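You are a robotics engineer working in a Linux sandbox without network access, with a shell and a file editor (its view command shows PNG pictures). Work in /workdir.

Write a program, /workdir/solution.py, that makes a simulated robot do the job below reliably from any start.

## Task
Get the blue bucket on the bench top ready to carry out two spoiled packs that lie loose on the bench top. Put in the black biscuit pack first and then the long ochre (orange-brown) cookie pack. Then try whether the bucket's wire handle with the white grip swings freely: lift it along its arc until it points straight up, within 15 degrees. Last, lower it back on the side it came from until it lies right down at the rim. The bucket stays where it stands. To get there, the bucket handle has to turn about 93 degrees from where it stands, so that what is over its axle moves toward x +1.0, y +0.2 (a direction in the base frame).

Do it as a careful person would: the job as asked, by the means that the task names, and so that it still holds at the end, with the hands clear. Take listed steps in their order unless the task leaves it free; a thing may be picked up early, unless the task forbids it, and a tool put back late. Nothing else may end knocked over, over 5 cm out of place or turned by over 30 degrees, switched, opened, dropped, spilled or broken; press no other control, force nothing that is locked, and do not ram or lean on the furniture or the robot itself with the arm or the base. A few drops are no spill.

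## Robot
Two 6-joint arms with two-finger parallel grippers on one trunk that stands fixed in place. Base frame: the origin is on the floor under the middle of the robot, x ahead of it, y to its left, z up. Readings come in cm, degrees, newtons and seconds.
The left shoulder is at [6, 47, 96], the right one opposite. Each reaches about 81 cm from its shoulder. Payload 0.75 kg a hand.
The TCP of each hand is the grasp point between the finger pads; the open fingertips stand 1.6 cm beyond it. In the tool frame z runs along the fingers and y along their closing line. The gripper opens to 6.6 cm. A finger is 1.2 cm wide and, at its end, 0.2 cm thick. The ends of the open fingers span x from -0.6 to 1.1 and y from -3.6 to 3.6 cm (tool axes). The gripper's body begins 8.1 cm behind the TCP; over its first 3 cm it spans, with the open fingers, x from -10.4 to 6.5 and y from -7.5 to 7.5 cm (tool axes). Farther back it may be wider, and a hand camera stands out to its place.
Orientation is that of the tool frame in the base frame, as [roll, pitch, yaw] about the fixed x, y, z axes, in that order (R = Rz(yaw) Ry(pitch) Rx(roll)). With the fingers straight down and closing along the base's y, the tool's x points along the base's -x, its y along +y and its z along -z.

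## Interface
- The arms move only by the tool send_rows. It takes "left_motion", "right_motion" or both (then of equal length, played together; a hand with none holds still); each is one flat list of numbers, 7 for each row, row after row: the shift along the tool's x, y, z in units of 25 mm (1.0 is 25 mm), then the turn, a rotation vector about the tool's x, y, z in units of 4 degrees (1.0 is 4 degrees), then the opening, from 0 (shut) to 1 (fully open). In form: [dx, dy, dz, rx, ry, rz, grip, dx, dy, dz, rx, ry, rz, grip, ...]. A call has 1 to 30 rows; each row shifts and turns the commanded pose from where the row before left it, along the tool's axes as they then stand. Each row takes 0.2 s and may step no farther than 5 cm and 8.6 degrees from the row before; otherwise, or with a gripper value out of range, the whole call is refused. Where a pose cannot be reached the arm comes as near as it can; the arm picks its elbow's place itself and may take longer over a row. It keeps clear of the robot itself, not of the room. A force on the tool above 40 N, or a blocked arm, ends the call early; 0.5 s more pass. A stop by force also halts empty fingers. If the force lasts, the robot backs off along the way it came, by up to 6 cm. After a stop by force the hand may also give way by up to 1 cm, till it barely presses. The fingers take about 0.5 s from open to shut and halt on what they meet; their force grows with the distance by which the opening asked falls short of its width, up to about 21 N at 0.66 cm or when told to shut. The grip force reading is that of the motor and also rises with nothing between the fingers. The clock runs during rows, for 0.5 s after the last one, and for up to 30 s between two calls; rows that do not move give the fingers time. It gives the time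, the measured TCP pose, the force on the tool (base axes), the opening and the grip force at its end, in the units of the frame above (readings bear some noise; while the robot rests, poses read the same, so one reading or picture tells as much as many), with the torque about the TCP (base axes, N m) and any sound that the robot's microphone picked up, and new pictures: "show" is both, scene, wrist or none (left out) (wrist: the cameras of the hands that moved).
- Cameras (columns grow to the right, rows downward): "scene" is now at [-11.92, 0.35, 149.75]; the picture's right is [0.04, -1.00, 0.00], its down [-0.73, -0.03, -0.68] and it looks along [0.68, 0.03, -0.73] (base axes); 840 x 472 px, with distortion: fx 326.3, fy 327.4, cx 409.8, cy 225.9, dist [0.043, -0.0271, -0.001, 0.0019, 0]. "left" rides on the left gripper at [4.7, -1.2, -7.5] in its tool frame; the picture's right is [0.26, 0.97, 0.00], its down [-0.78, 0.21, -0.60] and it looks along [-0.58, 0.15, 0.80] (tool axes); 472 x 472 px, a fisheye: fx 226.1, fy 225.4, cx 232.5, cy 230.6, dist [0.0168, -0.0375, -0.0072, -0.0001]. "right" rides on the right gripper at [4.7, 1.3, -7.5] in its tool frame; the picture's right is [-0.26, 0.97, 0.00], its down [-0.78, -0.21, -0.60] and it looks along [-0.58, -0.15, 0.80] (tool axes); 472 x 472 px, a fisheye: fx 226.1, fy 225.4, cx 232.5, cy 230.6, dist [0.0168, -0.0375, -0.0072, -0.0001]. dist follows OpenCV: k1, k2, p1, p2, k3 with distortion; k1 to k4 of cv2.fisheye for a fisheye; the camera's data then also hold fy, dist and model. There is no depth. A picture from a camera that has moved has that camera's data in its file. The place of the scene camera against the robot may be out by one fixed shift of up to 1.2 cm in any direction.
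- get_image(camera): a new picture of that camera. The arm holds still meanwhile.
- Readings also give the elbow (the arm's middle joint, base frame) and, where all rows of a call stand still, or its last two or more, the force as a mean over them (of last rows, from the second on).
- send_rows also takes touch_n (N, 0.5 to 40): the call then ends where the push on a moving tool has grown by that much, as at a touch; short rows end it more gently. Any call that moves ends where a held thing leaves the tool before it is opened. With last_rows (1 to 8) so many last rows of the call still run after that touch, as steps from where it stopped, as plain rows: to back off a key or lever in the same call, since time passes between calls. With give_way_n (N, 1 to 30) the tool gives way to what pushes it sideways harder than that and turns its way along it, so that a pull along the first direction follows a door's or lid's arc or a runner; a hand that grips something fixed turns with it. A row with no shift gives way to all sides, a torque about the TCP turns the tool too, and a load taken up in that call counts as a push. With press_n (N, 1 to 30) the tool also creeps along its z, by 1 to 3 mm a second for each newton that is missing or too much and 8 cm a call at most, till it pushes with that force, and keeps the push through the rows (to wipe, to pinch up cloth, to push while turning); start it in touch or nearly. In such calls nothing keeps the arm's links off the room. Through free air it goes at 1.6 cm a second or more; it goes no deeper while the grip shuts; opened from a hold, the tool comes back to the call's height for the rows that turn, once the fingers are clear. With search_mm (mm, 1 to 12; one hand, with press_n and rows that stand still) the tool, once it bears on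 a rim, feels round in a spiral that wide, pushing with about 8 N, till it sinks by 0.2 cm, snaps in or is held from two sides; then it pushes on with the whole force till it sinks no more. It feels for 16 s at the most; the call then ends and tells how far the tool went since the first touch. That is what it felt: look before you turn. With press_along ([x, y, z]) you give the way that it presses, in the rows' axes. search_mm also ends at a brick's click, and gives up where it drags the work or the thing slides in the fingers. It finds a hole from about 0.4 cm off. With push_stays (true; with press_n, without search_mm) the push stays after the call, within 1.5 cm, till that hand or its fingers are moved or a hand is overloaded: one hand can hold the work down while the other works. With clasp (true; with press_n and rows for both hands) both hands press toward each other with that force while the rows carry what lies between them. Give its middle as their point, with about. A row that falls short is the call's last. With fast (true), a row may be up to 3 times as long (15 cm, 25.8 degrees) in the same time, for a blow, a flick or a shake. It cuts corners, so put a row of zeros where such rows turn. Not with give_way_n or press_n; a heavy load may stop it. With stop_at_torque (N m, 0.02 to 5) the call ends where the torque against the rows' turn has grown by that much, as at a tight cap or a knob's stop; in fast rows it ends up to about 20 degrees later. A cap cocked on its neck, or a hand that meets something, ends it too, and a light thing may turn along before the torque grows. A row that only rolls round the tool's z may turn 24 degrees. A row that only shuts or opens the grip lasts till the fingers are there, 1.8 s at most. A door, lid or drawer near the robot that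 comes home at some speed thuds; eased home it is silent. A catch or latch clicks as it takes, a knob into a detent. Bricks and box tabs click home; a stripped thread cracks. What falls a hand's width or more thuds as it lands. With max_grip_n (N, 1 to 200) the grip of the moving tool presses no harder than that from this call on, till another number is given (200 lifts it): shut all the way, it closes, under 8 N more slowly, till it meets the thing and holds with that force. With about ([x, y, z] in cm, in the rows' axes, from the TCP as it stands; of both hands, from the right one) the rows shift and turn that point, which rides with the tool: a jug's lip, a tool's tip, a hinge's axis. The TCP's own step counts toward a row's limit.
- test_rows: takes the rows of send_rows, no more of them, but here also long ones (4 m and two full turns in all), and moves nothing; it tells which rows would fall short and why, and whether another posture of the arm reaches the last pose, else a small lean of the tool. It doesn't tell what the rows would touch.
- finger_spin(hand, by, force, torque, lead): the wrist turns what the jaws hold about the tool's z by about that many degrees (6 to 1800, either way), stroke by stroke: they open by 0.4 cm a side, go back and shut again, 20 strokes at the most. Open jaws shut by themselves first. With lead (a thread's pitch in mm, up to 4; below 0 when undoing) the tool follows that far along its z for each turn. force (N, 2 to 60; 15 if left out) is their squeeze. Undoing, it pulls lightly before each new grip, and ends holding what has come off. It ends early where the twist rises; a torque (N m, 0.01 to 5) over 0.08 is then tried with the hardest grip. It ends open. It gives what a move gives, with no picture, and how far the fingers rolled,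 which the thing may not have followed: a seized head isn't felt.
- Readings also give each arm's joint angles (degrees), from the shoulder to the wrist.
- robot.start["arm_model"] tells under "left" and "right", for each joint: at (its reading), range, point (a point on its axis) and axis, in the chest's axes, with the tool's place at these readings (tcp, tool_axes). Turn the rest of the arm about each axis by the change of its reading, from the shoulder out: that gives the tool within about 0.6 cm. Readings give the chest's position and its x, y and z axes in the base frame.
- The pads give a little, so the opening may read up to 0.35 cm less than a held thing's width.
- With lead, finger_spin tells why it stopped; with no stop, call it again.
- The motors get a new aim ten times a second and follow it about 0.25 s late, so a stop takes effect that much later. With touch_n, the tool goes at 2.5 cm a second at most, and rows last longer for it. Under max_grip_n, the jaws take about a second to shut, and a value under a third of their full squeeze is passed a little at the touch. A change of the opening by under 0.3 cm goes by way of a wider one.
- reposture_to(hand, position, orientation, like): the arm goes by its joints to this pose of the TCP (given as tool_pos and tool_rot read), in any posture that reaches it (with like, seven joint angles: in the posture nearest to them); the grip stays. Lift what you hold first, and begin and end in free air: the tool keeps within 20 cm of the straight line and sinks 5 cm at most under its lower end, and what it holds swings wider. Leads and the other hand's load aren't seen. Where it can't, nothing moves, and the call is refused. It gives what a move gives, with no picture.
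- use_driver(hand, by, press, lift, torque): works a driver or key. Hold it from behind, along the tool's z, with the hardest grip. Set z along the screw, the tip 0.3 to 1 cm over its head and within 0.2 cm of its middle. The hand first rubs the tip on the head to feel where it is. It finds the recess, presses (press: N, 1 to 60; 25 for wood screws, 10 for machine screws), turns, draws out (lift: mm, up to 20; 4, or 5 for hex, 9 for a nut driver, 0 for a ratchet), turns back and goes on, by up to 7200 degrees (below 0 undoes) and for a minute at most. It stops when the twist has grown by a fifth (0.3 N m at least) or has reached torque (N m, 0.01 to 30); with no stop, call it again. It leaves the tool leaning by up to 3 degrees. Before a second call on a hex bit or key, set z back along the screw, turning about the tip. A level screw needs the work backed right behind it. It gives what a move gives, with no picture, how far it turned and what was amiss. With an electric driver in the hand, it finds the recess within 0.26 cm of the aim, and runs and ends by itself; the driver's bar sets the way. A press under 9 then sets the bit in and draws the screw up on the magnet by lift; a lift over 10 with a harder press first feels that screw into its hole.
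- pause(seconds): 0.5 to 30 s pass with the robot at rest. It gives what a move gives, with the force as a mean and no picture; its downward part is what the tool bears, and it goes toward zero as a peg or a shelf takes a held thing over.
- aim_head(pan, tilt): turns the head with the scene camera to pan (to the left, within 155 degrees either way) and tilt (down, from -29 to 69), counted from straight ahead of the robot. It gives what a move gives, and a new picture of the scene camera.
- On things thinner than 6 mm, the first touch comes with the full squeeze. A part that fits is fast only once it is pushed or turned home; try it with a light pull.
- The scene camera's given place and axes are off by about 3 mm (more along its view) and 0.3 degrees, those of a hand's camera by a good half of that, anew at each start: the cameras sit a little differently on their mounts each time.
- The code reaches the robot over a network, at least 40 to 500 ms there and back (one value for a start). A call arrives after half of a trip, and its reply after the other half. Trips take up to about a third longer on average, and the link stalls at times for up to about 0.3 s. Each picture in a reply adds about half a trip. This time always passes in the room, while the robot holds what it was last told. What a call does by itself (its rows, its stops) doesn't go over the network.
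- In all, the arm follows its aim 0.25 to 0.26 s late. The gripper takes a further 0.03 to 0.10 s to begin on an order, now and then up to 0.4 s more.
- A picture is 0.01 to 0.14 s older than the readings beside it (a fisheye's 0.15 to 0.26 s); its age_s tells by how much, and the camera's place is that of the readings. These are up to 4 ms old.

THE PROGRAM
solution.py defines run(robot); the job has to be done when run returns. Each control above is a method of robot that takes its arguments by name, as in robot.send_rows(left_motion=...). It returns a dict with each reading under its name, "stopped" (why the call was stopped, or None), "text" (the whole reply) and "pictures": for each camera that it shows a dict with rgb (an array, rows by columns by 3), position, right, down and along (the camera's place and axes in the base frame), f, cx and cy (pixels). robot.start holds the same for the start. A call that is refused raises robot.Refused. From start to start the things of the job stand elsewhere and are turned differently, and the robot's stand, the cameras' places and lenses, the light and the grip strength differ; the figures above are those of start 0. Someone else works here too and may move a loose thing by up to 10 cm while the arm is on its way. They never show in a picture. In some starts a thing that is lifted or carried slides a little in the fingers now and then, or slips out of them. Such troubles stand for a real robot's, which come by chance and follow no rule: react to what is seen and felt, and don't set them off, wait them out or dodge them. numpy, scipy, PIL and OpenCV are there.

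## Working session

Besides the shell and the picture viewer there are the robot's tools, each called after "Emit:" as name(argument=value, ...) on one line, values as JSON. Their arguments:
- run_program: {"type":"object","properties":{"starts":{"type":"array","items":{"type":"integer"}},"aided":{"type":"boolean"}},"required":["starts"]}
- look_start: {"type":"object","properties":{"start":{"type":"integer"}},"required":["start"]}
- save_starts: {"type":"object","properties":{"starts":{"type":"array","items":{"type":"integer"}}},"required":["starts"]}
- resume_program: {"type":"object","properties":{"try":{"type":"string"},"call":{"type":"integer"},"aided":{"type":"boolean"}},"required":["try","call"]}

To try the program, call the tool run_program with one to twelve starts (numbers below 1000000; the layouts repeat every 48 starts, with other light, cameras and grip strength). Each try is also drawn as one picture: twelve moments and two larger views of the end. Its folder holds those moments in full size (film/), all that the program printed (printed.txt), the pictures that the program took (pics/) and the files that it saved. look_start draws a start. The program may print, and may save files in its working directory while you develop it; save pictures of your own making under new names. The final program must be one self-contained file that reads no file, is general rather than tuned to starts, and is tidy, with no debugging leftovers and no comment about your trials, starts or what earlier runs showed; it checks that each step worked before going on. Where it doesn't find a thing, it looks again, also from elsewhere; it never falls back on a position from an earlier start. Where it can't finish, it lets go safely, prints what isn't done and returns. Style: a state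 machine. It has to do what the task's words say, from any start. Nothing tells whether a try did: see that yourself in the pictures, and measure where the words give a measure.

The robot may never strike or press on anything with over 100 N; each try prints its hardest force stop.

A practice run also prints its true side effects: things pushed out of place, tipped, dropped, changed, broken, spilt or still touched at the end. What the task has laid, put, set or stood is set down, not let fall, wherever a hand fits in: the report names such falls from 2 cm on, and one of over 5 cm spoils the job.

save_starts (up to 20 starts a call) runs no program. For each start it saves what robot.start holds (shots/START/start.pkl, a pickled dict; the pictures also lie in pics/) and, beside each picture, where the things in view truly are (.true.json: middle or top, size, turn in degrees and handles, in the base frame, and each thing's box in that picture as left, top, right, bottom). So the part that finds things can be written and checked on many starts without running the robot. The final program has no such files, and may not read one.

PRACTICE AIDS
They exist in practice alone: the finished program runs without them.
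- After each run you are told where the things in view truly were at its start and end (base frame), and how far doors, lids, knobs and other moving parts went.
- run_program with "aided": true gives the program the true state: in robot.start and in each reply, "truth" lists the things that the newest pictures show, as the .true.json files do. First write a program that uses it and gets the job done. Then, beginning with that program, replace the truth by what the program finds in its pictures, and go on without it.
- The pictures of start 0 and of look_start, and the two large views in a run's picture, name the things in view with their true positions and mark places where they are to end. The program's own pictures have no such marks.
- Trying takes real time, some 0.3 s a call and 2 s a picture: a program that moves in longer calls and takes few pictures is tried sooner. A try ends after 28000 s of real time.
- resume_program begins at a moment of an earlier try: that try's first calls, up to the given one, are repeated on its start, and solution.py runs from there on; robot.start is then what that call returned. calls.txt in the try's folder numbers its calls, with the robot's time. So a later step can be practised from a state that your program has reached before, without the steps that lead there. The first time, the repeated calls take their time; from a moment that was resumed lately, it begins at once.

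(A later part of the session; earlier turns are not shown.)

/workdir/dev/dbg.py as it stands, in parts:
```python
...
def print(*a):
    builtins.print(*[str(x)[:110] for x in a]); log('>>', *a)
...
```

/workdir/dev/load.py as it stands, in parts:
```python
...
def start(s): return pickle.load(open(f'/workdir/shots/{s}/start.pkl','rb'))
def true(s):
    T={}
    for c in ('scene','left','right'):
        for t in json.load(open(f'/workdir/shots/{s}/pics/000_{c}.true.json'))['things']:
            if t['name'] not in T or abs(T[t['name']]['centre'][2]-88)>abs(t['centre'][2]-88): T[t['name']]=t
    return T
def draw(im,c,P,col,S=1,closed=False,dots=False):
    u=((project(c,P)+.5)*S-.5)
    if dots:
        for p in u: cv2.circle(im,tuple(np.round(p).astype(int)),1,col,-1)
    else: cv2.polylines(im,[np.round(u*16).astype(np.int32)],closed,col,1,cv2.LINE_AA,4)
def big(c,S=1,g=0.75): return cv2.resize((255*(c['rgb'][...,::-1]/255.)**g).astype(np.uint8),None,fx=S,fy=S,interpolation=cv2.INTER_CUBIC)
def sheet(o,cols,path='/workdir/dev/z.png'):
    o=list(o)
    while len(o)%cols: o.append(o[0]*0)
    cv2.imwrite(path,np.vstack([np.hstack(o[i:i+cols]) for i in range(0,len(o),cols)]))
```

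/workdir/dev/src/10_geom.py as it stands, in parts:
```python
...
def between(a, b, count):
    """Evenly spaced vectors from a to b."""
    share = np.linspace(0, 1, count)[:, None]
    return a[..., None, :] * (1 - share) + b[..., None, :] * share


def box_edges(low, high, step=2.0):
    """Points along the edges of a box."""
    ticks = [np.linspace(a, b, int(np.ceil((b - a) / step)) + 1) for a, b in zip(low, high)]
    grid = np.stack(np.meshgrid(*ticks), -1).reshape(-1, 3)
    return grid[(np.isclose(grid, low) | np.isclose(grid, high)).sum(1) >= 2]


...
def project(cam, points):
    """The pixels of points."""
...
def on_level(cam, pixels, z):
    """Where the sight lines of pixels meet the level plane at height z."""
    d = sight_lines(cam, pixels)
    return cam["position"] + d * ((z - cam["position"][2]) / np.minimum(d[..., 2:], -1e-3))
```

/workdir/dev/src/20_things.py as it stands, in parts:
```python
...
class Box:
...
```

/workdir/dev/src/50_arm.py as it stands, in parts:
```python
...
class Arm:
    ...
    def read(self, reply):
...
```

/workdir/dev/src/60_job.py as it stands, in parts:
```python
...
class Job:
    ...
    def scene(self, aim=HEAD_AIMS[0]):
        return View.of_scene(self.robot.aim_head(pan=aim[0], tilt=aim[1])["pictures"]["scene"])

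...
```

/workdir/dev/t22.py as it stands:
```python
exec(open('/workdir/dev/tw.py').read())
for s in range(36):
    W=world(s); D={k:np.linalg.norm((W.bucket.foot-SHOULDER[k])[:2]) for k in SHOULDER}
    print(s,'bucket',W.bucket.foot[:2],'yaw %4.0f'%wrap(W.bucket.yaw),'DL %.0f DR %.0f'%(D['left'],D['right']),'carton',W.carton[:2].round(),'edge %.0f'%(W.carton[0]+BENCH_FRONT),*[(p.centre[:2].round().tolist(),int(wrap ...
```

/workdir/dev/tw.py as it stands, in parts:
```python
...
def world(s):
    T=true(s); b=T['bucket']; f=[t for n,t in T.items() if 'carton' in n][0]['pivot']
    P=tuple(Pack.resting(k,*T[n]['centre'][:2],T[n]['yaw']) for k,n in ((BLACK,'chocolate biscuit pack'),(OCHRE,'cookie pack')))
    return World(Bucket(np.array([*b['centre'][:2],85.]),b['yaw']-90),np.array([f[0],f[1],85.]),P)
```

```bash
cd /workdir; cat dev/src/60_job*
```

```text
# ---------------------------------------------------------------- the job as a state machine

HEAD_AIMS = ((0, 44), (-20, 50), (20, 50), (0, 62))
MOST_TROUBLES = 12


class Job:
    """Each state is a method that does one step, checks it and returns the next state. Trouble leads to recover."""

    def __init__(self, robot):
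        self.robot, self.survey = robot, Survey()
        self.arms = {side: Arm(robot, side, self.survey) for side in SHOULDER}
        self.arm = self.arms["right"]
        self.world = None
        self.uncalibrated = list(SHOULDER)
        self.packs_left = [BLACK, OCHRE]
        self.pack = self.under = self.ways = self.move = self.pickup = None
        self.stagings = self.failed_carries = 0
        self.swing, self.bite, self.stage, self.swings_begun = None, BITE, None, 0
        self.raised = self.done = False
        self.troubles = 0

    def run(self):
        state = self.survey_bench
        while state is not None:
            try:
                state = state()
            except Trouble as trouble:
                print(f"Trouble in {state.__name__}: {trouble}")
                self.troubles += 1
                state = self.recover if self.troubles < MOST_TROUBLES else self.give_up

    def next_task(self):
        if self.world is None:
            return self.survey_bench
        if self.uncalibrated:
            return self.calibrate
        if self.packs_left:
            return self.locate
        return self.check_handle if self.raised else self.plan_swing

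    # ---- looking round

    def scene(self, aim=HEAD_AIMS[0]):
        return View.of_scene(self.robot.aim_head(pan=aim[0], tilt=aim[1])["pictures"]["scene"])

    def park(self):
        for arm in self.arms.values():
            if arm.off(HOME) > 5:
                arm.travel(self.world, HOME)

    def refresh(self):
        """See with the arms out of the way where the bucket stands now, and where the loose packs are."""
        self.park()
        view, before = self.scene(), self.survey.bucket
        self.survey.loosen(0.1)
        if not self.survey.add(view) and not self.survey.restart(view):
            raise Trouble("the bucket is not in sight")
        if np.linalg.norm(self.survey.bucket.foot - before.foot) > 0.7:
            self.ways = None
        self.world = self.with_packs(replace(self.world, bucket=self.survey.bucket), view)

    def with_packs(self, world, view):
        found = (find_pack(kind, view, self.survey.camera(view), world) for kind in self.packs_left)
        return replace(world, packs=tuple(pack for pack in found if pack is not None))

    def peer(self, kind):
        """The pack as the nearer hand sees it in the bucket, or None."""
        nearer = min(SHOULDER, key=lambda side: self.world.bucket.polar(SHOULDER[side])[0])
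        if self.arm.side != nearer and self.world.bucket.polar(SHOULDER[self.arm.side])[0] > 67:
            self.park()
            self.arm = self.arms[nearer]
        foot = self.world.bucket.foot
        guesses = [np.array([bearing(foot - SHOULDER[self.arm.side]), 20, 50, 0, 70, twist]) for twist in (0, 140)]
        self.arm.travel(self.world, overlook(self.world, self.arm.side, foot, 38, guesses))
        view = self.arm.look()
        return find_in_bucket(kind, view, self.survey.camera(view), self.world.bucket)

    def other_views(self):
        """Views of the bench with the head turned, and then from the hands."""
        for aim in HEAD_AIMS[1:]:
            yield self.scene(aim)
        for side, across in (("right", -18), ("left", 18)):
            self.park()
            self.arm = self.arms[side]
            for q in lookouts(self.world, side, self.world.bucket.foot + [0, across, 0], 3):
                self.arm.travel(self.world, q)
                yield self.arm.look()

    def survey_bench(self):
        for aim in HEAD_AIMS:
            view = self.scene(aim)
            carton = find_carton(view, self.survey.camera(view)) if self.survey.restart(view) else None
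            if carton is not None:
                self.world = self.with_packs(World(self.survey.bucket, carton), view)
                return self.calibrate
        raise Trouble("the bucket and the carton are not both in sight")

    def calibrate(self):
        """Learn how an arm's joints misread, from how the bucket looks from several of its postures."""
        self.arm, views = self.arms[self.uncalibrated[0]], []
        for q in lookouts(self.world, self.arm.side, self.world.bucket.foot + 16 * UP, 4 + min(self.troubles, 3)):
            self.arm.travel(self.world, q)
            views.append(self.arm.look())
        self.park()
        self.survey.mount(self.arm.side, mount_shift(views))
        if sum(self.survey.add(view) for view in views) < 3:
            raise Trouble(f"the {self.arm.side} hand saw too little of the bucket")
        self.world = replace(self.world, bucket=self.survey.bucket)
        self.uncalibrated.pop(0)
        return self.next_task()

    # ---- the packs

    @property
    def kind(self):
        return self.packs_left[0]

    @property
    def held(self):
        return self.move.hold.held(self.kind)

    def holds_pack(self):
        return bool(self.packs_left) and self.arm.opening == 0 and self.arm.width > 1.2

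    def note_pack(self, pack):
        self.pack, self.world = pack, self.world.including(pack)

    def locate(self):
        self.refresh()
        self.pack = next((pack for pack in self.world.packs if pack.kind is self.kind), None)
        return self.seek if self.pack is None else self.choose

    def seek(self):
        """Look for a pack that the head doesn't see: in the bucket, and all over the bench."""
        if self.peer(self.kind) is not None:
            return self.check_bucket
        self.park()
        for view in self.other_views():
            pack = find_pack(self.kind, view, self.survey.camera(view), self.world)
            if pack is not None:
                self.note_pack(pack)
                return self.choose
        raise Trouble(f"the {self.kind.name} is nowhere to be seen")

    def choose(self):
        world = self.world.without(self.kind)
        if self.pack.flat:
            raise Trouble("flat")
        if self.ways is None:
            self.ways = ways_into_bucket(world, self.kind, self.under)
        self.move = choose_move(world, self.pack, self.ways, may_stage=self.stagings < 3)
        if self.move is None:
            raise Trouble(f"no arm can get at the {self.kind.name}")
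        if self.move.side != self.arm.side:
            self.park()
        self.arm = self.arms[self.move.side]
        return self.reach

    def reach(self):
        """Bring the hand over the pack, and see from there where the pack truly stands."""
        self.arm.set_opening(FULL_OPENING)
        for _ in range(4):
            approach, _, price = best_grasp(self.world.without(self.kind), self.arm.side, self.move.hold, self.pack)
            if price == np.inf:
                return self.choose
            over = approach[0] + [0, -12, 0, 0, 0, 0]
            guesses = [over, np.append(over[:5], wrap(over[5] + 180))]
            self.arm.travel(self.world, overlook(self.world, self.arm.side, self.pack.centre, 22, guesses))
            view, before = self.arm.look(), self.pack
            seen = find_pack(self.kind, view, self.survey.camera(view), self.world, before)
            if seen is None:
                raise Trouble(f"the {self.kind.name} is no longer there")
            self.note_pack(seen)
            moved = np.linalg.norm(seen.centre - before.centre) + abs(wrap(seen.yaw - before.yaw, 180)) / 10
            if seen.flat or moved > 5:
                return self.choose
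            if moved < 2:
                return self.grasp
        raise Trouble(f"the {self.kind.name} doesn't seem to stand still")

    def grasp(self):
        """Go in round the pack while it stays where it was seen, close on it and lift it."""
        approach, lift, price = best_grasp(self.world.without(self.kind), self.arm.side, self.move.hold, self.pack)
        if price == np.inf:
            return self.choose
        self.arm.travel(self.world, approach[0])
        for part in (approach[:1], approach[1:3], approach[3:]):
            self.arm.creep(part)
            self.arm.settle(part[-1])
            view = self.arm.look()
            if pack_share(self.pack, view, self.survey.camera(view), self.world) < 0.6:
                raise Trouble(f"the {self.kind.name} is not between the fingers")
        self.pickup = replace(self.move, goal=approach[-1], into_bucket=False)
        if self.arm.shut(self.kind.grip) < 1.4:
            raise Trouble(f"the fingers missed the {self.kind.name}")
        self.world, self.failed_carries = self.world.without(self.kind), 0
        self.arm.follow(lift[1:], 1.0)
        if not self.holds_pack():
            raise Trouble(f"the {self.kind.name} slipped out")
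        return self.carry()

    def carry(self):
        return self.put_in if self.move.into_bucket else self.set_down

    def lower_and_release(self, way_in):
        self.arm.travel(self.world, way_in[0], self.held, 2.5)
        self.arm.follow(way_in[:-2], 1.5)
        self.arm.follow(way_in[-2:], 0.7)
        if not self.holds_pack():
            raise Trouble(f"the {self.kind.name} slipped out")
        self.arm.ease_open(self.kind.thickness + 0.6)
        self.arm.set_opening(FULL_OPENING, rows=4)

    def put_in(self):
        way = way_out(self.world, self.arm.side, self.move.goal, self.held)
        self.lower_and_release(way[::-1])
        self.arm.follow(way, 2.0)
        return self.check_bucket

    def set_down(self):
        """Stand the pack on the bench, where it can be taken in a better way."""
        side, goal = self.arm.side, self.move.goal
        self.stagings += 1
        self.lower_and_release(straight(side, goal, 5 * UP)[::-1])
        pack = self.held.moved_to(*tool_pose(side, goal))
        self.note_pack(Pack.resting(self.kind, *pack.centre[:2], pack.yaw))
        self.arm.follow(straight(side, goal, -APPROACH * tool_pose(side, goal)[1][:, 2]), 1.5)
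        return self.choose

    def check_bucket(self):
        self.under = self.peer(self.kind) or self.under
        if self.under is None or self.under.kind is not self.kind:
            raise Trouble(f"the {self.kind.name} is not in the bucket")
        print(f"The {self.kind.name} is in the bucket.")
        self.world = self.world.without(self.packs_left.pop(0))
        self.ways, self.stagings = None, 0
        return self.next_task()

    # ---- the handle

    def wire_posture(self, stage, deeper=0.0):
        return self.swing.postures(self.world.bucket, self.bite + deeper)[1][stage]

    def wire_approach(self):
        return self.swing.postures(self.world.bucket, self.bite)[0]

    def plan_swing(self):
        self.refresh()
        swings = plan_swings(self.world)
        if not swings:
            raise Trouble("no arm can take the handle through its swing")
        self.swing, self.bite = swings[self.swings_begun // 2 % len(swings)], BITE
        self.arm = self.arms[self.swing.side]
        self.swings_begun += 1
        self.arm.travel(self.world, self.wire_approach()[0])
        self.arm.set_opening(WIRE_OPENING)
        return self.pinch

    def pinch_at(self, stage):
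        """Close the fingertips on the wire at just the bite; false if they hold nothing."""
        goal = self.wire_posture(stage)
        self.arm.creep([goal])
        self.arm.settle(goal, self.swing.outward(self.world.bucket, stage))
        return self.arm.shut(200) > 0.2

    def pinch(self):
        """Take the resting wire. Fingers that miss it may have nudged the bucket, so it is measured each time."""
        for _ in range(3):
            self.survey.add(self.scene())
            self.survey.add(self.arm.look())
            self.world = replace(self.world, bucket=self.survey.bucket)
            if not followable(self.wire_approach()):
                raise Trouble("the wire is out of reach")
            self.arm.creep(self.wire_approach()[:-1])
            if self.pinch_at(0):
                self.stage = 0
                return self.pass_rim
            self.arm.set_opening(WIRE_OPENING)
            self.arm.follow(self.wire_approach()[::-1], 1.5)
            self.survey.loosen(0.5)
            self.bite += 0.17
        raise Trouble("the fingertips did not find the wire")

    def along_rim(self, stages):
        """Move the pinched wire from stage to stage; false as soon as a fingertip catches on the rim."""
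        self.arm.trim = np.zeros(6)
        for self.stage in stages:
            goal = self.wire_posture(self.stage)
            self.arm.creep([goal])
            if self.arm.off(goal) > 0.65:
                self.arm.creep([goal])
            if self.arm.width < 0.2:
                raise Trouble("the wire slipped out")
            view = self.scene()
            if self.arm.off(goal) > 0.65 or bucket_tilt(view, self.survey.camera(view), self.world.bucket) > 1.7:
                return False
        return True

    def take_shallower(self, stage):
        """Go back to where the rim leaves the fingers free, and pinch the wire nearer to their tips."""
        self.arm.trim = np.zeros(6)
        self.arm.creep([self.wire_posture(k) for k in np.linspace(self.stage, stage, abs(stage - self.stage) + 1, dtype=int)])
        self.arm.settle(self.wire_posture(stage), self.swing.outward(self.world.bucket, stage))
        self.stage, self.bite = stage, self.bite - 0.15
        self.arm.set_opening(CAGE_OPENING, rows=4)
        if self.bite < BITE - 0.8 or not self.pinch_at(stage):
            raise Trouble("the fingertips can't take the wire past the rim")

    def pass_rim(self):
        while not self.along_rim(range(1, OVER_RIM + 1)):
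            self.take_shallower(0)
        self.arm.settle(self.wire_posture(OVER_RIM), self.swing.outward(self.world.bucket, OVER_RIM))
        self.arm.set_opening(CAGE_OPENING, rows=4)
        return self.raise_handle

    def along_arc(self, stages):
        """Lead the wire, loose between the fingers, from stage to stage."""
        for stage in stages:
            goal = self.wire_posture(stage, CAGE_DEPTH)
            self.arm.creep([goal])
            if self.arm.off(goal) > 1.2:
                raise Trouble("the hand doesn't keep to the handle's arc")
            self.stage = stage

    def raise_handle(self):
        """Lift the handle till it points up, and feel there that the wire is still between the fingers."""
        top = len(self.swing.lifts()) - 1
        self.along_arc(range(self.stage, top + 1))
        self.arm.settle(self.wire_posture(top, CAGE_DEPTH))
        self.raised = self.arm.shut(200) > 0.2
        if not self.raised:
            raise Trouble("the wire was lost on the way up")
        print("The handle swings up freely.")
        self.arm.set_opening(CAGE_OPENING, rows=4)
        return self.lower_handle

    def lower_handle(self):
        self.arm.trim = np.zeros(6)
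        self.along_arc(range(self.stage, OVER_RIM - 1, -1))
        self.arm.settle(self.wire_posture(OVER_RIM, CAGE_DEPTH))
        self.arm.creep([self.wire_posture(OVER_RIM, CAGE_DEPTH / 2)])
        if not self.pinch_at(OVER_RIM):
            raise Trouble("the wire slipped off over the rim")
        while not self.along_rim(range(OVER_RIM - 1, -1, -1)):
            self.take_shallower(OVER_RIM)
        self.stage = None
        self.arm.set_opening(WIRE_OPENING, rows=4)
        self.arm.follow(self.wire_approach()[::-1], 1.5)
        return self.check_handle

    def check_handle(self):
        """The handle has to be seen at rest on the side that it came from."""
        self.park()
        self.done = True
        print("The handle lies at the rim again. All is done.")

    # ---- when something goes wrong

    def withdraw(self, held=None):
        """Get the hand out of the bucket, or back from whatever it is close to."""
        side, q, bucket = self.arm.side, self.arm.posture, self.world.bucket
        pos, axes = self.arm.pose
        self.arm.trim = np.zeros(6)
        if bucket.polar(pos)[0] < RIM_RADIUS - 2 and pos[2] < RIM_Z + 12:
            self.arm.follow(way_out(self.world, side, q, held), 2.0)
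        elif pos[2] < BENCH_Z + 11 or free_gap(self.world, side, q) < 2:
            paths = (straight(side, q, shift) for shift in (-7 * axes[:, 2], 7 * UP, -3 * axes[:, 2]))
            self.arm.follow(next((path for path in paths if np.isfinite(path).all()), [q]), 1.5)

    def recover(self):
        """Go on with what is still in the hand; else open it, get clear and take the task up anew."""
        self.arm.rest()
        if self.world is None:
            return self.survey_bench
        if self.holds_pack():
            self.failed_carries += 1
            self.withdraw(self.held)
            if self.failed_carries > 2:
                self.move = self.pickup
            return self.carry()
        self.stage = None
        self.arm.set_opening(FULL_OPENING if self.packs_left else WIRE_OPENING, rows=6)
        self.withdraw()
        return self.next_task()

    def give_up(self):
        left = [f"the {kind.name} is not in the bucket" for kind in self.packs_left]
        print("Not done:", "; ".join(left + ["the handle has not been swung up and back"]))


def run(robot):
    Job(robot).run()
```

```bash
cd /workdir; python3 - <<'E'
import json,glob
for s in (30,4,0):
    f=glob.glob(f'shots/{s}/pics/*scene.true.json')[0]
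    T=json.load(open(f))
    T=T if isinstance(T,list) else T.get('things',T)
    print(s)
    for t in T: print('  ',{k:v for k,v in t.items() if k not in('box','handles')})
E
cat dev/tw.py; cat dev/t33.py; cat dev/t34.py
```

```text
30
   {'name': 'chocolate biscuit pack', 'centre': [33.8, -20.4, 88.7], 'size': [16.0, 4.5, 7.5], 'yaw': -44.0, 'tilt': 0, 'foot_top_z': [85.0, 92.5]}
   {'name': 'bucket', 'centre': [45.5, 9.0, 98.2], 'size': [28.0, 27.6, 26.5], 'yaw': 96.0, 'tilt': 0, 'foot_top_z': [85.0, 111.5]}
   {'name': 'cookie pack', 'centre': [46.9, 38.4, 88.3], 'size': [17.4, 5.6, 6.7], 'yaw': -92.0, 'tilt': 0, 'foot_top_z': [85.0, 91.7]}
   {'name': 'stock carton left flap', 'centre': [53.8, -32.0, 108.6], 'moves': 'turns', 'axis': [0.0, -1.0, 0.0], 'pivot': [58.7, -32.0, 104.8], 'now': 52.3, 'shut_open': [-90.0, 60.0]}
   {'name': 'clear key', 'centre': [64.0, 54.5, 93.3], 'moves': 'slides', 'axis': [0.0, 0.0, -1.0], 'now': -0.0, 'shut_open': [0.0, 0.3]}
   {'name': 'checked cloth', 'centre': [58.5, 34.4, 86.9], 'corners': [[64.1, 43.6, 85.7], [56.0, 47.9, 85.5], [55.8, 27.6, 85.1], [61.6, 25.6, 86.2]], 'top_z': 90.4, 'own_corners': [[55.6, 33.6, 85.1], [61.9, 27.8, 85.3], [52.6, 32.1, 85.2], [56.0, 47.9, 85.5]], 'lies_open': 0.17}
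   {'name': 'print key', 'centre': [64.0, 59.5, 93.3], 'moves': 'slides', 'axis': [0.0, 0.0, -1.0], 'now': -0.0, 'shut_open': [0.0, 0.3]}
   {'name': 'cookie pack', 'centre': [63.9, -73.3, 109.2], 'size': [17.4, 5.6, 6.7], 'yaw': -93.0, 'tilt': 0, 'foot_top_z': [105.9, 112.6]}
4
   {'name': 'chocolate biscuit pack', 'centre': [50.2, -28.8, 88.7], 'size': [16.0, 4.5, 7.5], 'yaw': 130.0, 'tilt': 0, 'foot_top_z': [85.0, 92.5]}
   {'name': 'bucket', 'centre': [56.0, -5.8, 98.2], 'size': [28.0, 27.6, 26.5], 'yaw': -179.0, 'tilt': 0, 'foot_top_z': [85.0, 111.5]}
   {'name': 'cookie pack', 'centre': [36.8, 22.3, 88.3], 'size': [17.4, 5.6, 6.7], 'yaw': 88.0, 'tilt': 0, 'foot_top_z': [85.0, 91.7]}
   {'name': 'bucket handle', 'centre': [55.7, 7.5, 108.8], 'moves': 'turns', 'axis': [-1.0, -0.02, 0.0], 'pivot': [56.0, -5.8, 109.5], 'now': 93.0, 'shut_open': [93.0, -93.0]}
   {'name': 'stock carton left flap', 'centre': [53.8, -42.0, 108.6], 'moves': 'turns', 'axis': [0.0, -1.0, 0.0], 'pivot': [58.7, -42.0, 104.8], 'now': 52.3, 'shut_open': [-90.0, 60.0]}
   {'name': 'clear key', 'centre': [64.0, 44.5, 93.3], 'moves': 'slides', 'axis': [0.0, 0.0, -1.0], 'now': -0.0, 'shut_open': [0.0, 0.3]}
   {'name': 'print key', 'centre': [64.0, 49.5, 93.3], 'moves': 'slides', 'axis': [0.0, 0.0, -1.0], 'now': -0.0, 'shut_open': [0.0, 0.3]}
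0
   {'name': 'chocolate biscuit pack', 'centre': [39.6, -21.8, 88.7], 'size': [16.0, 4.5, 7.5], 'yaw': 150.0, 'tilt': 0, 'foot_top_z': [85.0, 92.5]}
   {'name': 'bucket', 'centre': [44.2, 7.9, 98.2], 'size': [28.0, 27.6, 26.5], 'yaw': -81.0, 'tilt': 0, 'foot_top_z': [85.0, 111.5]}
   {'name': 'cookie pack', 'centre': [47.7, 33.9, 88.3], 'size': [17.4, 5.6, 6.7], 'yaw': -48.0, 'tilt': 0, 'foot_top_z': [85.0, 91.7]}
   {'name': 'bucket handle', 'centre': [31.1, 5.8, 108.8], 'moves': 'turns', 'axis': [0.16, -0.99, 0.0], 'pivot': [44.2, 7.9, 109.5], 'now': 93.0, 'shut_open': [93.0, -93.0]}
   {'name': 'stock carton left flap', 'centre': [63.8, -37.0, 108.6], 'moves': 'turns', 'axis': [0.0, -1.0, 0.0], 'pivot': [68.7, -37.0, 104.8], 'now': 52.3, 'shut_open': [-90.0, 60.0]}
exec(open('/workdir/dev/load.py').read())
import time
def world(s):
    T=true(s); b=T['bucket']; f=[t for n,t in T.items() if 'carton' in n][0]['pivot']
    P=tuple(Pack.resting(k,*T[n]['centre'][:2],T[n]['yaw']) for k,n in ((BLACK,'chocolate biscuit pack'),(OCHRE,'cookie pack')))
    return World(Bucket(np.array([*b['centre'][:2],85.]),b['yaw']-90),np.array([f[0],f[1],85.]),P)
exec(open('/workdir/dev/tw.py').read())
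def hs(m): return '%s(%g,%g%s)%.1f'%(m.side[0].upper(),m.hold.offset,m.hold.slope,'' if m.hold.camera_down else ',F',m.price)
for s in map(int,sys.argv[1:]):
    W=world(s); under=None; o=[s,'D %.0f/%.0f'%tuple(np.linalg.norm((W.bucket.foot-SHOULDER[k])[:2]) for k in SHOULDER)]; t=time.time()
    for pack in W.packs:
        W=W.without(pack.kind); ways=ways_into_bucket(W,pack.kind,under); o+=['|best',hs(ways[0])]
        for k in range(3):
            m=choose_move(W,pack,ways,k<2)
            if m is None: o+=['NONE']; p=pack; break
            p=m.hold.held(pack.kind).moved_to(*tool_pose(m.side,m.goal)); o+=[hs(m),'g%.1f lean%d'%(best_grasp(W,m.side,m.hold,pack)[2],np.degrees(np.arcsin(tool_pose(m.side,best_grasp(W,m.side,m.hold,pack)[0][-1])[1][2,1])).round())]
            if m.into_bucket: o+=['COM%.1f'%(p.centre[2]-FLOOR_Z)]+(['x%d'%abs(wrap(p.yaw-under.yaw,180))] if under else []); break
            pack=Pack.resting(pack.kind,*p.centre[:2],p.yaw); o+=['->',p.centre[:2].round(),int(p.yaw)]
        under=Pack.resting(BLACK,*p.centre[:2],p.yaw,True); under=replace(under,centre=under.centre+0.6*UP)
    print(*o,'%ds'%(time.time()-t),flush=True)
exec(open('/workdir/dev/tw.py').read())
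for s in map(int,sys.argv[1:]):
    W=world(s); pack=W.packs[0]; W=W.without(BLACK); print(s,pack.centre,pack.yaw,W.carton,W.bucket.foot)
    for h in HOLDS:
        o=[]
        for end in (0,180):
            pos,axes=h.tool_pose(BLACK,(*pack.centre[:2],pack.yaw+end)); ap,lift,gap=grasp_paths(W,'right',pos,axes); q=np.vstack([ap,lift])
            if not followable(q): o+=['| lim',np.nan_to_num(ap[-1]).round().astype(int)]; continue
            P=np.concatenate([arm_points('right',q),hand_points('right',q,6.6)],-2)
            o+=['| gap %.1f'%gap,'fix',np.array([b.distance(P-W.carton).min()-1 for b in FIXTURES[:4]]).round(1),'bk %.1f'%W.bucket.outside(P).min()]
        print('  ',h.offset,h.slope,h.camera_down,*o)
```

```bash
cd /workdir; OMP_NUM_THREADS=1 python3 dev/t22.py 2>&1 | tail -40; ls runs | tail -30; cat dev/vw.py dev/lg.py
```

```text
0 bucket [44.2  7.9] yaw -171 DL 55 DR 67 carton [ 69. -37.] edge 32 ([40.0, -22.0], -30) ([48.0, 34.0], -48)
1 bucket [48.2 -3. ] yaw   85 DL 65 DR 61 carton [ 59. -42.] edge 22 ([41.0, -28.0], 78) ([42.0, 25.0], -83)
2 bucket [40.  -0.8] yaw   76 DL 59 DR 57 carton [ 64. -47.] edge 27 ([31.0, -42.0], 62) ([39.0, 35.0], 24)
3 bucket [47.  -4.2] yaw  175 DL 66 DR 59 carton [ 59. -42.] edge 22 ([28.0, -27.0], -12) ([40.0, 38.0], 33)
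4 bucket [56.  -5.8] yaw   91 DL 73 DR 65 carton [ 59. -42.] edge 22 ([50.0, -29.0], -50) ([37.0, 22.0], 88)
5 bucket [39.5  6.1] yaw -179 DL 53 DR 63 carton [ 64. -42.] edge 27 ([36.0, -25.0], -40) ([46.0, 26.0], -7)
6 bucket [48.5  0.9] yaw   69 DL 63 DR 64 carton [ 64. -37.] edge 27 ([36.0, -34.0], -12) ([37.0, 43.0], -11)
7 bucket [49.4 -2.4] yaw   72 DL 66 DR 62 carton [ 59. -42.] edge 22 ([34.0, -30.0], 3) ([33.0, 27.0], 35)
8 bucket [55.2  4.6] yaw   99 DL 65 DR 71 carton [ 64. -32.] edge 27 ([34.0, -22.0], 51) ([34.0, 26.0], -84)
9 bucket [51.9 -5.7] yaw   77 DL 70 DR 62 carton [ 59. -42.] edge 22 ([37.0, -34.0], 74) ([33.0, 28.0], 74)
10 bucket [39.6 -5.2] yaw  107 DL 62 DR 54 carton [ 64. -47.] edge 27 ([56.0, -33.0], 66) ([44.0, 29.0], 27)
11 bucket [42.2 -3.2] yaw   89 DL 62 DR 57 carton [ 64. -57.] edge 27 ([45.0, -33.0], 9) ([42.0, 26.0], 75)
12 bucket [42.4 -4.2] yaw   22 DL 63 DR 56 carton [ 59. -42.] edge 22 ([40.0, -35.0], 20) ([42.0, 31.0], 42)
13 bucket [ 54.6 -10. ] yaw  -17 DL 75 DR 61 carton [ 64. -47.] edge 27 ([32.0, -19.0], -81) ([47.0, 22.0], -24)
14 bucket [37.8 -1.5] yaw   -6 DL 58 DR 56 carton [ 59. -37.] edge 22 ([41.0, -27.0], -59) ([40.0, 35.0], -48)
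15 bucket [53.9  6.2] yaw   24 DL 63 DR 72 carton [ 59. -32.] edge 22 ([43.0, -28.0], -59) ([44.0, 40.0], 77)
16 bucket [49.8  1.7] yaw -104 DL 63 DR 65 carton [ 59. -37.] edge 22 ([45.0, -28.0], -45) ([31.0, 32.0], -45)
17 bucket [41.4 -0.9] yaw   95 DL 60 DR 58 carton [ 64. -47.] edge 27 ([33.0, -40.0], 39) ([46.0, 25.0], 53)
18 bucket [53.7  9.8] yaw  -92 DL 60 DR 74 carton [ 59. -32.] edge 22 ([48.0, -13.0], -50) ([41.0, 33.0], 25)
19 bucket [48.6  1.6] yaw   87 DL 62 DR 65 carton [ 64. -37.] edge 27 ([48.0, -20.0], 12) ([35.0, 30.0], 78)
20 bucket [47.4 -2. ] yaw  178 DL 64 DR 61 carton [ 59. -42.] edge 22 ([26.0, -34.0], -84) ([44.0, 26.0], -57)
21 bucket [ 54.1 -15. ] yaw  -27 DL 78 DR 58 carton [ 59. -52.] edge 22 ([29.0, -45.0], -42) ([41.0, 21.0], -42)
22 bucket [56.2  6.7] yaw  111 DL 64 DR 74 carton [ 64. -32.] edge 27 ([39.0, -20.0], -49) ([49.0, 47.0], -2)
23 bucket [39.6  7.7] yaw  -81 DL 52 DR 64 carton [ 64. -37.] edge 27 ([44.0, -17.0], -12) ([47.0, 43.0], -49)
24 bucket [47.5 -1. ] yaw   26 DL 63 DR 62 carton [ 64. -37.] edge 27 ([48.0, -30.0], 81) ([50.0, 39.0], -72)
25 bucket [48.  -5.3] yaw -180 DL 67 DR 59 carton [ 64. -47.] edge 27 ([49.0, -30.0], -51) ([39.0, 29.0], -58)
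26 bucket [52.   2.9] yaw  -76 DL 64 DR 68 carton [ 69. -37.] edge 32 ([54.0, -22.0], -3) ([49.0, 41.0], 0)
27 bucket [35.2  3.1] yaw  -88 DL 53 DR 58 carton [ 59. -32.] edge 22 ([31.0, -18.0], 12) ([36.0, 50.0], 47)
28 bucket [34.8  8.7] yaw   80 DL 48 DR 63 carton [ 59. -37.] edge 22 ([45.0, -25.0], -35) ([35.0, 42.0], 62)
29 bucket [49.5  1.7] yaw   22 DL 63 DR 65 carton [ 59. -37.] edge 22 ([40.0, -24.0], -10) ([37.0, 33.0], -4)
30 bucket [45.5  9. ] yaw    6 DL 55 DR 69 carton [ 59. -32.] edge 22 ([34.0, -20.0], -44) ([47.0, 38.0], 88)
31 bucket [51.1  8.6] yaw   10 DL 59 DR 72 carton [ 59. -32.] edge 22 ([30.0, -29.0], 87) ([33.0, 48.0], -76)
32 bucket [36.7  6.5] yaw   25 DL 51 DR 62 carton [ 59. -32.] edge 22 ([34.0, -24.0], 57) ([40.0, 36.0], 52)
33 bucket [42.1 -5.9] yaw  177 DL 64 DR 55 carton [ 64. -42.] edge 27 ([42.0, -39.0], 63) ([38.0, 28.0], 61)
34 bucket [ 51.9 -11.1] yaw   -3 DL 74 DR 58 carton [ 59. -42.] edge 22 ([32.0, -36.0], -76) ([37.0, 23.0], -56)
35 bucket [51.  -4.7] yaw   78 DL 69 DR 62 carton [ 59. -42.] edge 22 ([37.0, -37.0], -38) ([30.0, 38.0], -10)
015_start14
015_start4
016_start1
016_start13
016_start3
016_start34
017_start0
017_start1
017_start14
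018_start29
018_start6
019_start29
019_start6
020_start26
020_start6
021_start29
021_start6
022_start19
022_start24
022_start6
023_start1
023_start19
023_start8
024_start1
024_start3
024_start30
025_start30
025_start34
025_start4
025_start8
# vw.py run cols scale tag|index ...   draws logged views with the pack outline
exec(open('/workdir/dev/tw.py').read())
K={'b':BLACK,'o':OCHRE}
def P(t): return t and Pack(K[t[0]],t[1],t[2])
def LOG(run): return pickle.load(open(f'/workdir/runs/{run}/dbg.pkl','rb'))
def mkview(e):
    if e['name']=='scene': return View.of_scene(e['raw'])
    return View.of(e['name'],e['raw'],fingers_in_picture(e['raw'],e['opening']),e['posture'])
def mkworld(e): return World(Bucket(*e['bucket']),e['carton'])
def hull(im,cam,p,col): cv2.polylines(im,[cv2.convexHull(project(cam,p.outline()).astype(np.int32))],True,col)
def tile(e,i,sc):
    im=big(e['cam'])
    if e.get('before'): hull(im,e['cam'],P(e['before']),(255,0,0))
    if e.get('pack'): hull(im,e['cam'],P(e['pack']),(0,255,0))
    if im.shape[1]>700: im=im[:,184:656]
    im=cv2.resize(im,None,fx=sc,fy=sc,interpolation=cv2.INTER_AREA); cv2.putText(im,'%d %s %s'%(i,e['tag'],'%.2f'%e['r'] if 'r' in e else ''),(3,14),0,.5,(0,255,255),1); return im
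if __name__=='__main__' and len(sys.argv)>1:
    V=LOG(sys.argv[1])['views']
    if len(sys.argv)<4: print([(i,e['tag'],e['name'][0]) for i,e in enumerate(V)])
    else: sheet([tile(V[int(i)],int(i),float(sys.argv[3])) for i in sys.argv[4:]],int(sys.argv[2]))
# lg.py runprefix [-a] : condensed logs
import sys,glob,re
for d in sorted(glob.glob(f'/workdir/runs/{sys.argv[1]}*')):
    print('==',d.split('/')[-1]); line=''
    for l in open(d+'/log.txt'):
        l=re.sub(r'np\.\w+\((.*?)\)|array\((.*?)\)',lambda m:m.group(1) or m.group(2),l.strip()); l=re.sub(r'\s+',' ',l).replace('np.','').replace('[ ','[')
        if '-a' not in sys.argv:
            if re.match(r'survey_bench|calibrate|locate|reach|grasp|put_in|set_down|recover|pinch t|pass_rim|raise_h|lower_h|check_h|>> The|check_bucket',l) or 'TRUE held scene' in l: continue
            l=re.sub(r' t\d+ cpu\d+ . \[.*?\] w [\d.]+','',l); l=l.replace('Hold(offset=','(').replace(' slope=','').replace(' camera_down=','').replace('True','T').replace('False_','F').replace('False','F')
            l=re.sub(r'(shut \S+ \S+) \[.*',r'\1',l); l=re.sub(r'release at \[.*?\]','rel',l); l=re.sub(r", Bucket\(.*",'',l); l=re.sub(r" \('bucket'.*?\)\)",'',l)
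        if len(line)+len(l)>230 or re.match('choose|plan_swing|>>',l): print(line); line=''
        line+=l[:200]+' | '
    print(line)
```

```bash
cd /workdir; cat dev/load.py; cat > dev/t36.py <<'E'
exec(open('/workdir/dev/tw.py').read())
for s in range(36):
    T=true(s); W=world(s)
    c=T.get('checked cloth')
    if c: 
        k=np.array(c['corners']+c['own_corners'])-W.carton
        print(s,(np.array(c['centre'])-W.carton).round(1),'top',c['top_z'],'x %.1f..%.1f y %.1f..%.1f'%(k[:,0].min(),k[:,0].max(),k[:,1].min(),k[:,1].max()), 'ochre',(W.packs[1].centre-W.carton).round())
E
python3 dev/t36.py
```

```text
import sys,glob,json,pickle,os,re
exec(''.join(open(f).read() for f in sorted(glob.glob('/workdir/dev/src/*.py'))))
np.set_printoptions(precision=2,suppress=True,linewidth=170)
def loadpic(path):
    c=json.load(open(path+'.json')); c={k:(np.array(v) if isinstance(v,list) else v) for k,v in c.items()}
    c['rgb']=cv2.imread(path+'.png')[...,::-1].copy(); return c
def start(s): return pickle.load(open(f'/workdir/shots/{s}/start.pkl','rb'))
def true(s):
    T={}
    for c in ('scene','left','right'):
        for t in json.load(open(f'/workdir/shots/{s}/pics/000_{c}.true.json'))['things']:
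            if t['name'] not in T or abs(T[t['name']]['centre'][2]-88)>abs(t['centre'][2]-88): T[t['name']]=t
    return T
def draw(im,c,P,col,S=1,closed=False,dots=False):
    u=((project(c,P)+.5)*S-.5)
    if dots:
        for p in u: cv2.circle(im,tuple(np.round(p).astype(int)),1,col,-1)
    else: cv2.polylines(im,[np.round(u*16).astype(np.int32)],closed,col,1,cv2.LINE_AA,4)
def big(c,S=1,g=0.75): return cv2.resize((255*(c['rgb'][...,::-1]/255.)**g).astype(np.uint8),None,fx=S,fy=S,interpolation=cv2.INTER_CUBIC)
def sheet(o,cols,path='/workdir/dev/z.png'):
    o=list(o)
    while len(o)%cols: o.append(o[0]*0)
    cv2.imwrite(path,np.vstack([np.hstack(o[i:i+cols]) for i in range(0,len(o),cols)]))
14 [-0.2 66.4  1.9] top 90.4 x -6.1..5.4 y 57.6..79.9 ochre [-18.  72.   3.]
15 [-0.2 66.4  1.9] top 90.4 x -6.1..5.4 y 57.6..79.9 ochre [-15.  72.   3.]
16 [-0.2 66.4  1.9] top 90.4 x -6.1..5.4 y 57.6..79.9 ochre [-28.  69.   3.]
18 [-0.2 66.4  1.9] top 90.4 x -6.1..5.4 y 57.6..79.9 ochre [-18.  65.   3.]
27 [-0.2 66.4  1.9] top 90.4 x -6.1..5.4 y 57.6..79.9 ochre [-23.  82.   3.]
28 [-0.2 66.4  1.9] top 90.4 x -6.1..5.4 y 57.6..79.9 ochre [-24.  79.   3.]
29 [-0.2 66.4  1.9] top 90.4 x -6.1..5.4 y 57.6..79.9 ochre [-22.  70.   3.]
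30 [-0.2 66.4  1.9] top 90.4 x -6.1..5.4 y 57.6..79.9 ochre [-12.  70.   3.]
31 [-0.2 66.4  1.9] top 90.4 x -6.1..5.4 y 57.6..79.9 ochre [-25.  80.   3.]
32 [-0.2 66.4  1.9] top 90.4 x -6.1..5.4 y 57.6..79.9 ochre [-19.  68.   3.]
```

View /workdir/shots/30/pics/000_scene.png

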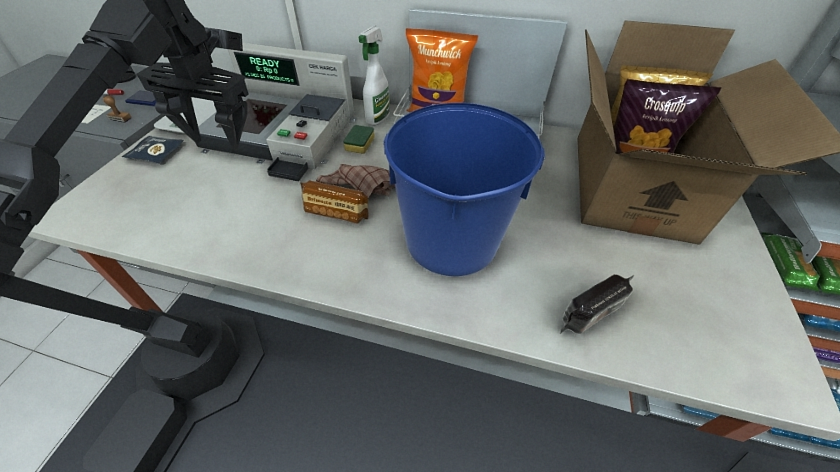

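```bash
cd /workdir; cat > dev/t37.py <<'E'
exec(open('/workdir/dev/tw.py').read())
s=30; W=world(s); c=start(s)['pictures']['scene']; c={k:(np.array(v) if isinstance(v,list) else v) for k,v in c.items()}
for n,u,z in (('tray front l',(268,175),85),('tray front r',(300,181),85),('tray back r',(308,168),85),('cloth',(316,181),85),('cloth',(388,193),85),('cloth',(368,198),85),('till foot',(203,151),85)):
    print(n,(on_level(c,np.array(u,float),z)-W.carton).round(1))
cl=start(s)['pictures']['left']; cl={k:(np.array(v) if isinstance(v,list) else v) for k,v in cl.items()}
o=[]
for cc in (c,cl):
    im=big(cc,3)
    for B in (Box.between((-2.5,57,0),(5,80,4)),Box.between((-1,80,0),(5,91,2))):
        draw(im,cc,W.carton+B.centre+box_edges(-B.size/2,B.size/2,.7),(0,255,0),3,dots=True)
    u=(project(cc,W.carton+[0,72,0])*3).astype(int); im=np.pad(im,((300,300),(300,300),(0,0))); o.append(im[u[1]+100:u[1]+500,u[0]+0:u[0]+600])
sheet(o,2)
E
python3 dev/t37.py
```

```text
tray front l [-3.9 93.4  0. ]
tray front r [-3.8 83.9  0. ]
tray back r [ 1.9 84.3  0. ]
cloth [-2.6 79.8  0. ]
cloth [-1.9 59.6  0. ]
cloth [-5.2 64.   0. ]
till foot [  0.8 117.1   0. ]
```

View /workdir/dev/z.png

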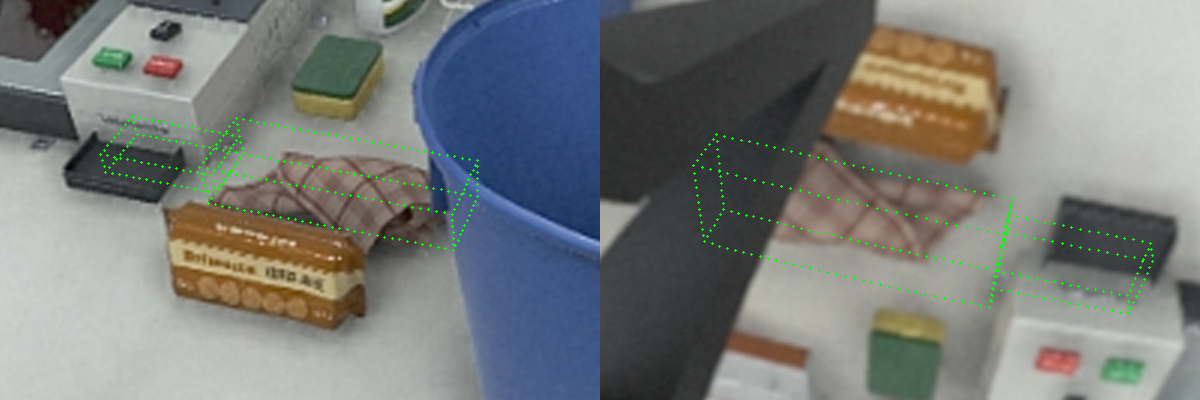

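```bash
cd /workdir; python3 dev/vw.py 025_start4; python3 dev/lg.py 025_start4 | cut -c1-260 | head -30
```

```text
[(0, 'find', 's'), (1, 'find', 's'), (2, 'find', 's'), (3, 'find', 's'), (4, 'find', 'r'), (5, 'share', 'r'), (6, 'share', 'r'), (7, 'share', 'r'), (8, 'find', 's'), (9, 'find', 's'), (10, 'find', 'r'), (11, 'share', 'r'), (12, 'share', 'r'), (13, 'share', 'r'), (14, 'find', 'r'), (15, 'find', 'r'), (16, 'find', 'r'), (17, 'find', 'r'), (18, 'find', 'r'), (19, 'find', 'r'), (20, 'find', 'r'), (21, 'find', 'r'), (22, 'find', 'r'), (23, 'find', 'r'), (24, 'find', 'r'), (25, 'find', 'r'), (26, 'find', 'r'), (27, 'find', 'r'), (28, 'find', 'r'), (29, 'find', 'r'), (30, 'find', 'r'), (31, 'find', 'r'), (32, 'find', 'r'), (33, 'find', 'r'), (34, 'share', 'r'), (35, 'share', 'r'), (36, 'share', 'r'), (37, 'find', 's'), (38, 'find', 's'), (39, 'find', 'r'), (40, 'share', 'r'), (41, 'share', 'r'), (42, 'share', 'r'), (43, 'peer', 'r'), (44, 'find', 's'), (45, 'find', 'r'), (46, 'share', 'r'), (47, 'find', 's'), (48, 'find', 'r'), (49, 'find', 'l'), (50, 'share', 'l'), (51, 'share', 'l'), (52, 'share', 'l'), (53, 'find', 'r'), (54, 'share', 'r'), (55, 'share', 'r'), (56, 'share', 'r'), (57, 'peer', 'r')]
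== 025_start4

choose ('right', (5,40,T), 5.9, T) | seen ([50.8 , -29.23], 131, F) | share 0.78 | share 0.87 | share 0.81 | shut 1.97 22.6 | 
STOP [53. 7. 87. -34. 70. 126.] stopped in row 9 (right hand): the held thing left the tool; the commanded pose is now the | 
>> Trouble in put_in: the right arm was stopped in row 9 (right hand): the held thing left the tool; the commanded pose is now the measured one | 
choose ('right', (0,90,T), 7.3, F) | seen ([48.37, -23.59], 117, F) | share 0.82 | share 0.83 | share 0.87 | shut 2.3 21.4 | rel err [0.32 -0.04 0.12] w 2.3 planned COM [26.38 2.27 88.92] | 
choose ('right', (5,40,T), 5.9, T) | seen ([24.45, -1.2 ], 62, F) | 
choose ('right', (5,40,T), 5.9, T) | seen ([24.32, 1.07], 82, F) | seen ([24.01, -2.01], 62, F) | 
choose ('right', (5,40,T), 5.9, T) | seen ([24.76, 3.09], 88, F) | 
choose ('right', (5,40,T), 5.9, T) | seen ([24.32, -1.2 ], 64, F) | 
choose ('right', (5,40,T), 5.9, T) | seen ([24.75, 3.02], 90, F) | 
choose ('right', (5,40,T), 5.9, T) | seen ([24.43, -1.06], 64, F) | 
choose ('right', (5,40,T), 5.9, T) | seen ([24.55, 2.26], 84, F) | 
choose ('right', (5,40,T), 5.9, T) | seen ([24.27, -1.42], 64, F) | 
choose ('right', (5,40,T), 5.9, T) | seen ([24.73, 3.01], 87, F) | 
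choose ('right', (5,40,T), 5.9, T) | seen ([24.41, -1.09], 64, F) | 
choose ('right', (5,40,T), 5.9, T) | seen ([24.71, 2.48], 86, F) | 
choose ('right', (5,40,T), 5.9, T) | seen ([24.38, -1.26], 63, F) | 
choose ('right', (5,40,T), 5.9, T) | seen ([24.79, 3.21], 89, F) | 
choose ('right', (5,40,T), 5.9, T) | seen ([24.32, -1.11], 63, F) | 
choose ('right', (5,40,T), 5.9, T) | seen ([24.39, 1.09], 81, F) | seen ([24.24, -1.41], 63, F) | seen ([24.79, 3.28], 89, F) | 
choose ('right', (5,40,T), 5.9, T) | seen ([24.51, -0.75], 66, F) | 
choose ('right', (4.5,50,T), 6.4, T) | seen ([23.97, -1.83], 64, F) | share 0.80 | share 0.76 | share 0.71 | shut 0.18 23.0 | 
>> Trouble in grasp: the fingers missed the black biscuit pack | 
choose ('right', (5,40,T), 5.9, T) | seen ([24.33, 1.16], 75, F) | share 0.85 | share 0.88 | share 0.90 | shut 2.14 22.4 | rel err [-0.02 -0.05 -0.45] w 2.14 planned COM [57.19 -5.2 91.44] | 
choose ('right', (5,40,T), 3.2, T) | seen ([35.95, 22.28], 88, F) | share 0.24 | 
>> Trouble in grasp: the ochre cookie pack is not between the fingers | 
choose ('right', (5,40,T), 3.2, T) | seen ([39.01, 27.62], 88, F) | 
choose ('left', (0,90,T), 3.5, F) | seen ([38.7 , 27.17], 88, F) | share 0.86 | share 0.85 | share 0.89 | shut 2.74 7.2 | rel err [-0.06 -0.03 -0.09] w 2.66 planned COM [33.05 22.93 88.26] | 
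choose ('right', (5,40,T), 3.2, T) | seen ([32.93, 23.47], 68, F) | share 0.78 | share 0.86 | share 0.92 | shut 2.46 7.0 | rel err [0.04 0.17 -0.16] w 1.49 planned COM [59.13 -4.7 93.47] | view rejected scene | 
```

```bash
cd /workdir; python3 dev/vw.py 025_start4 4 0.8 14 15 16 17 18 33 34 36 37 39 40 42
```

```text
(no output)
```

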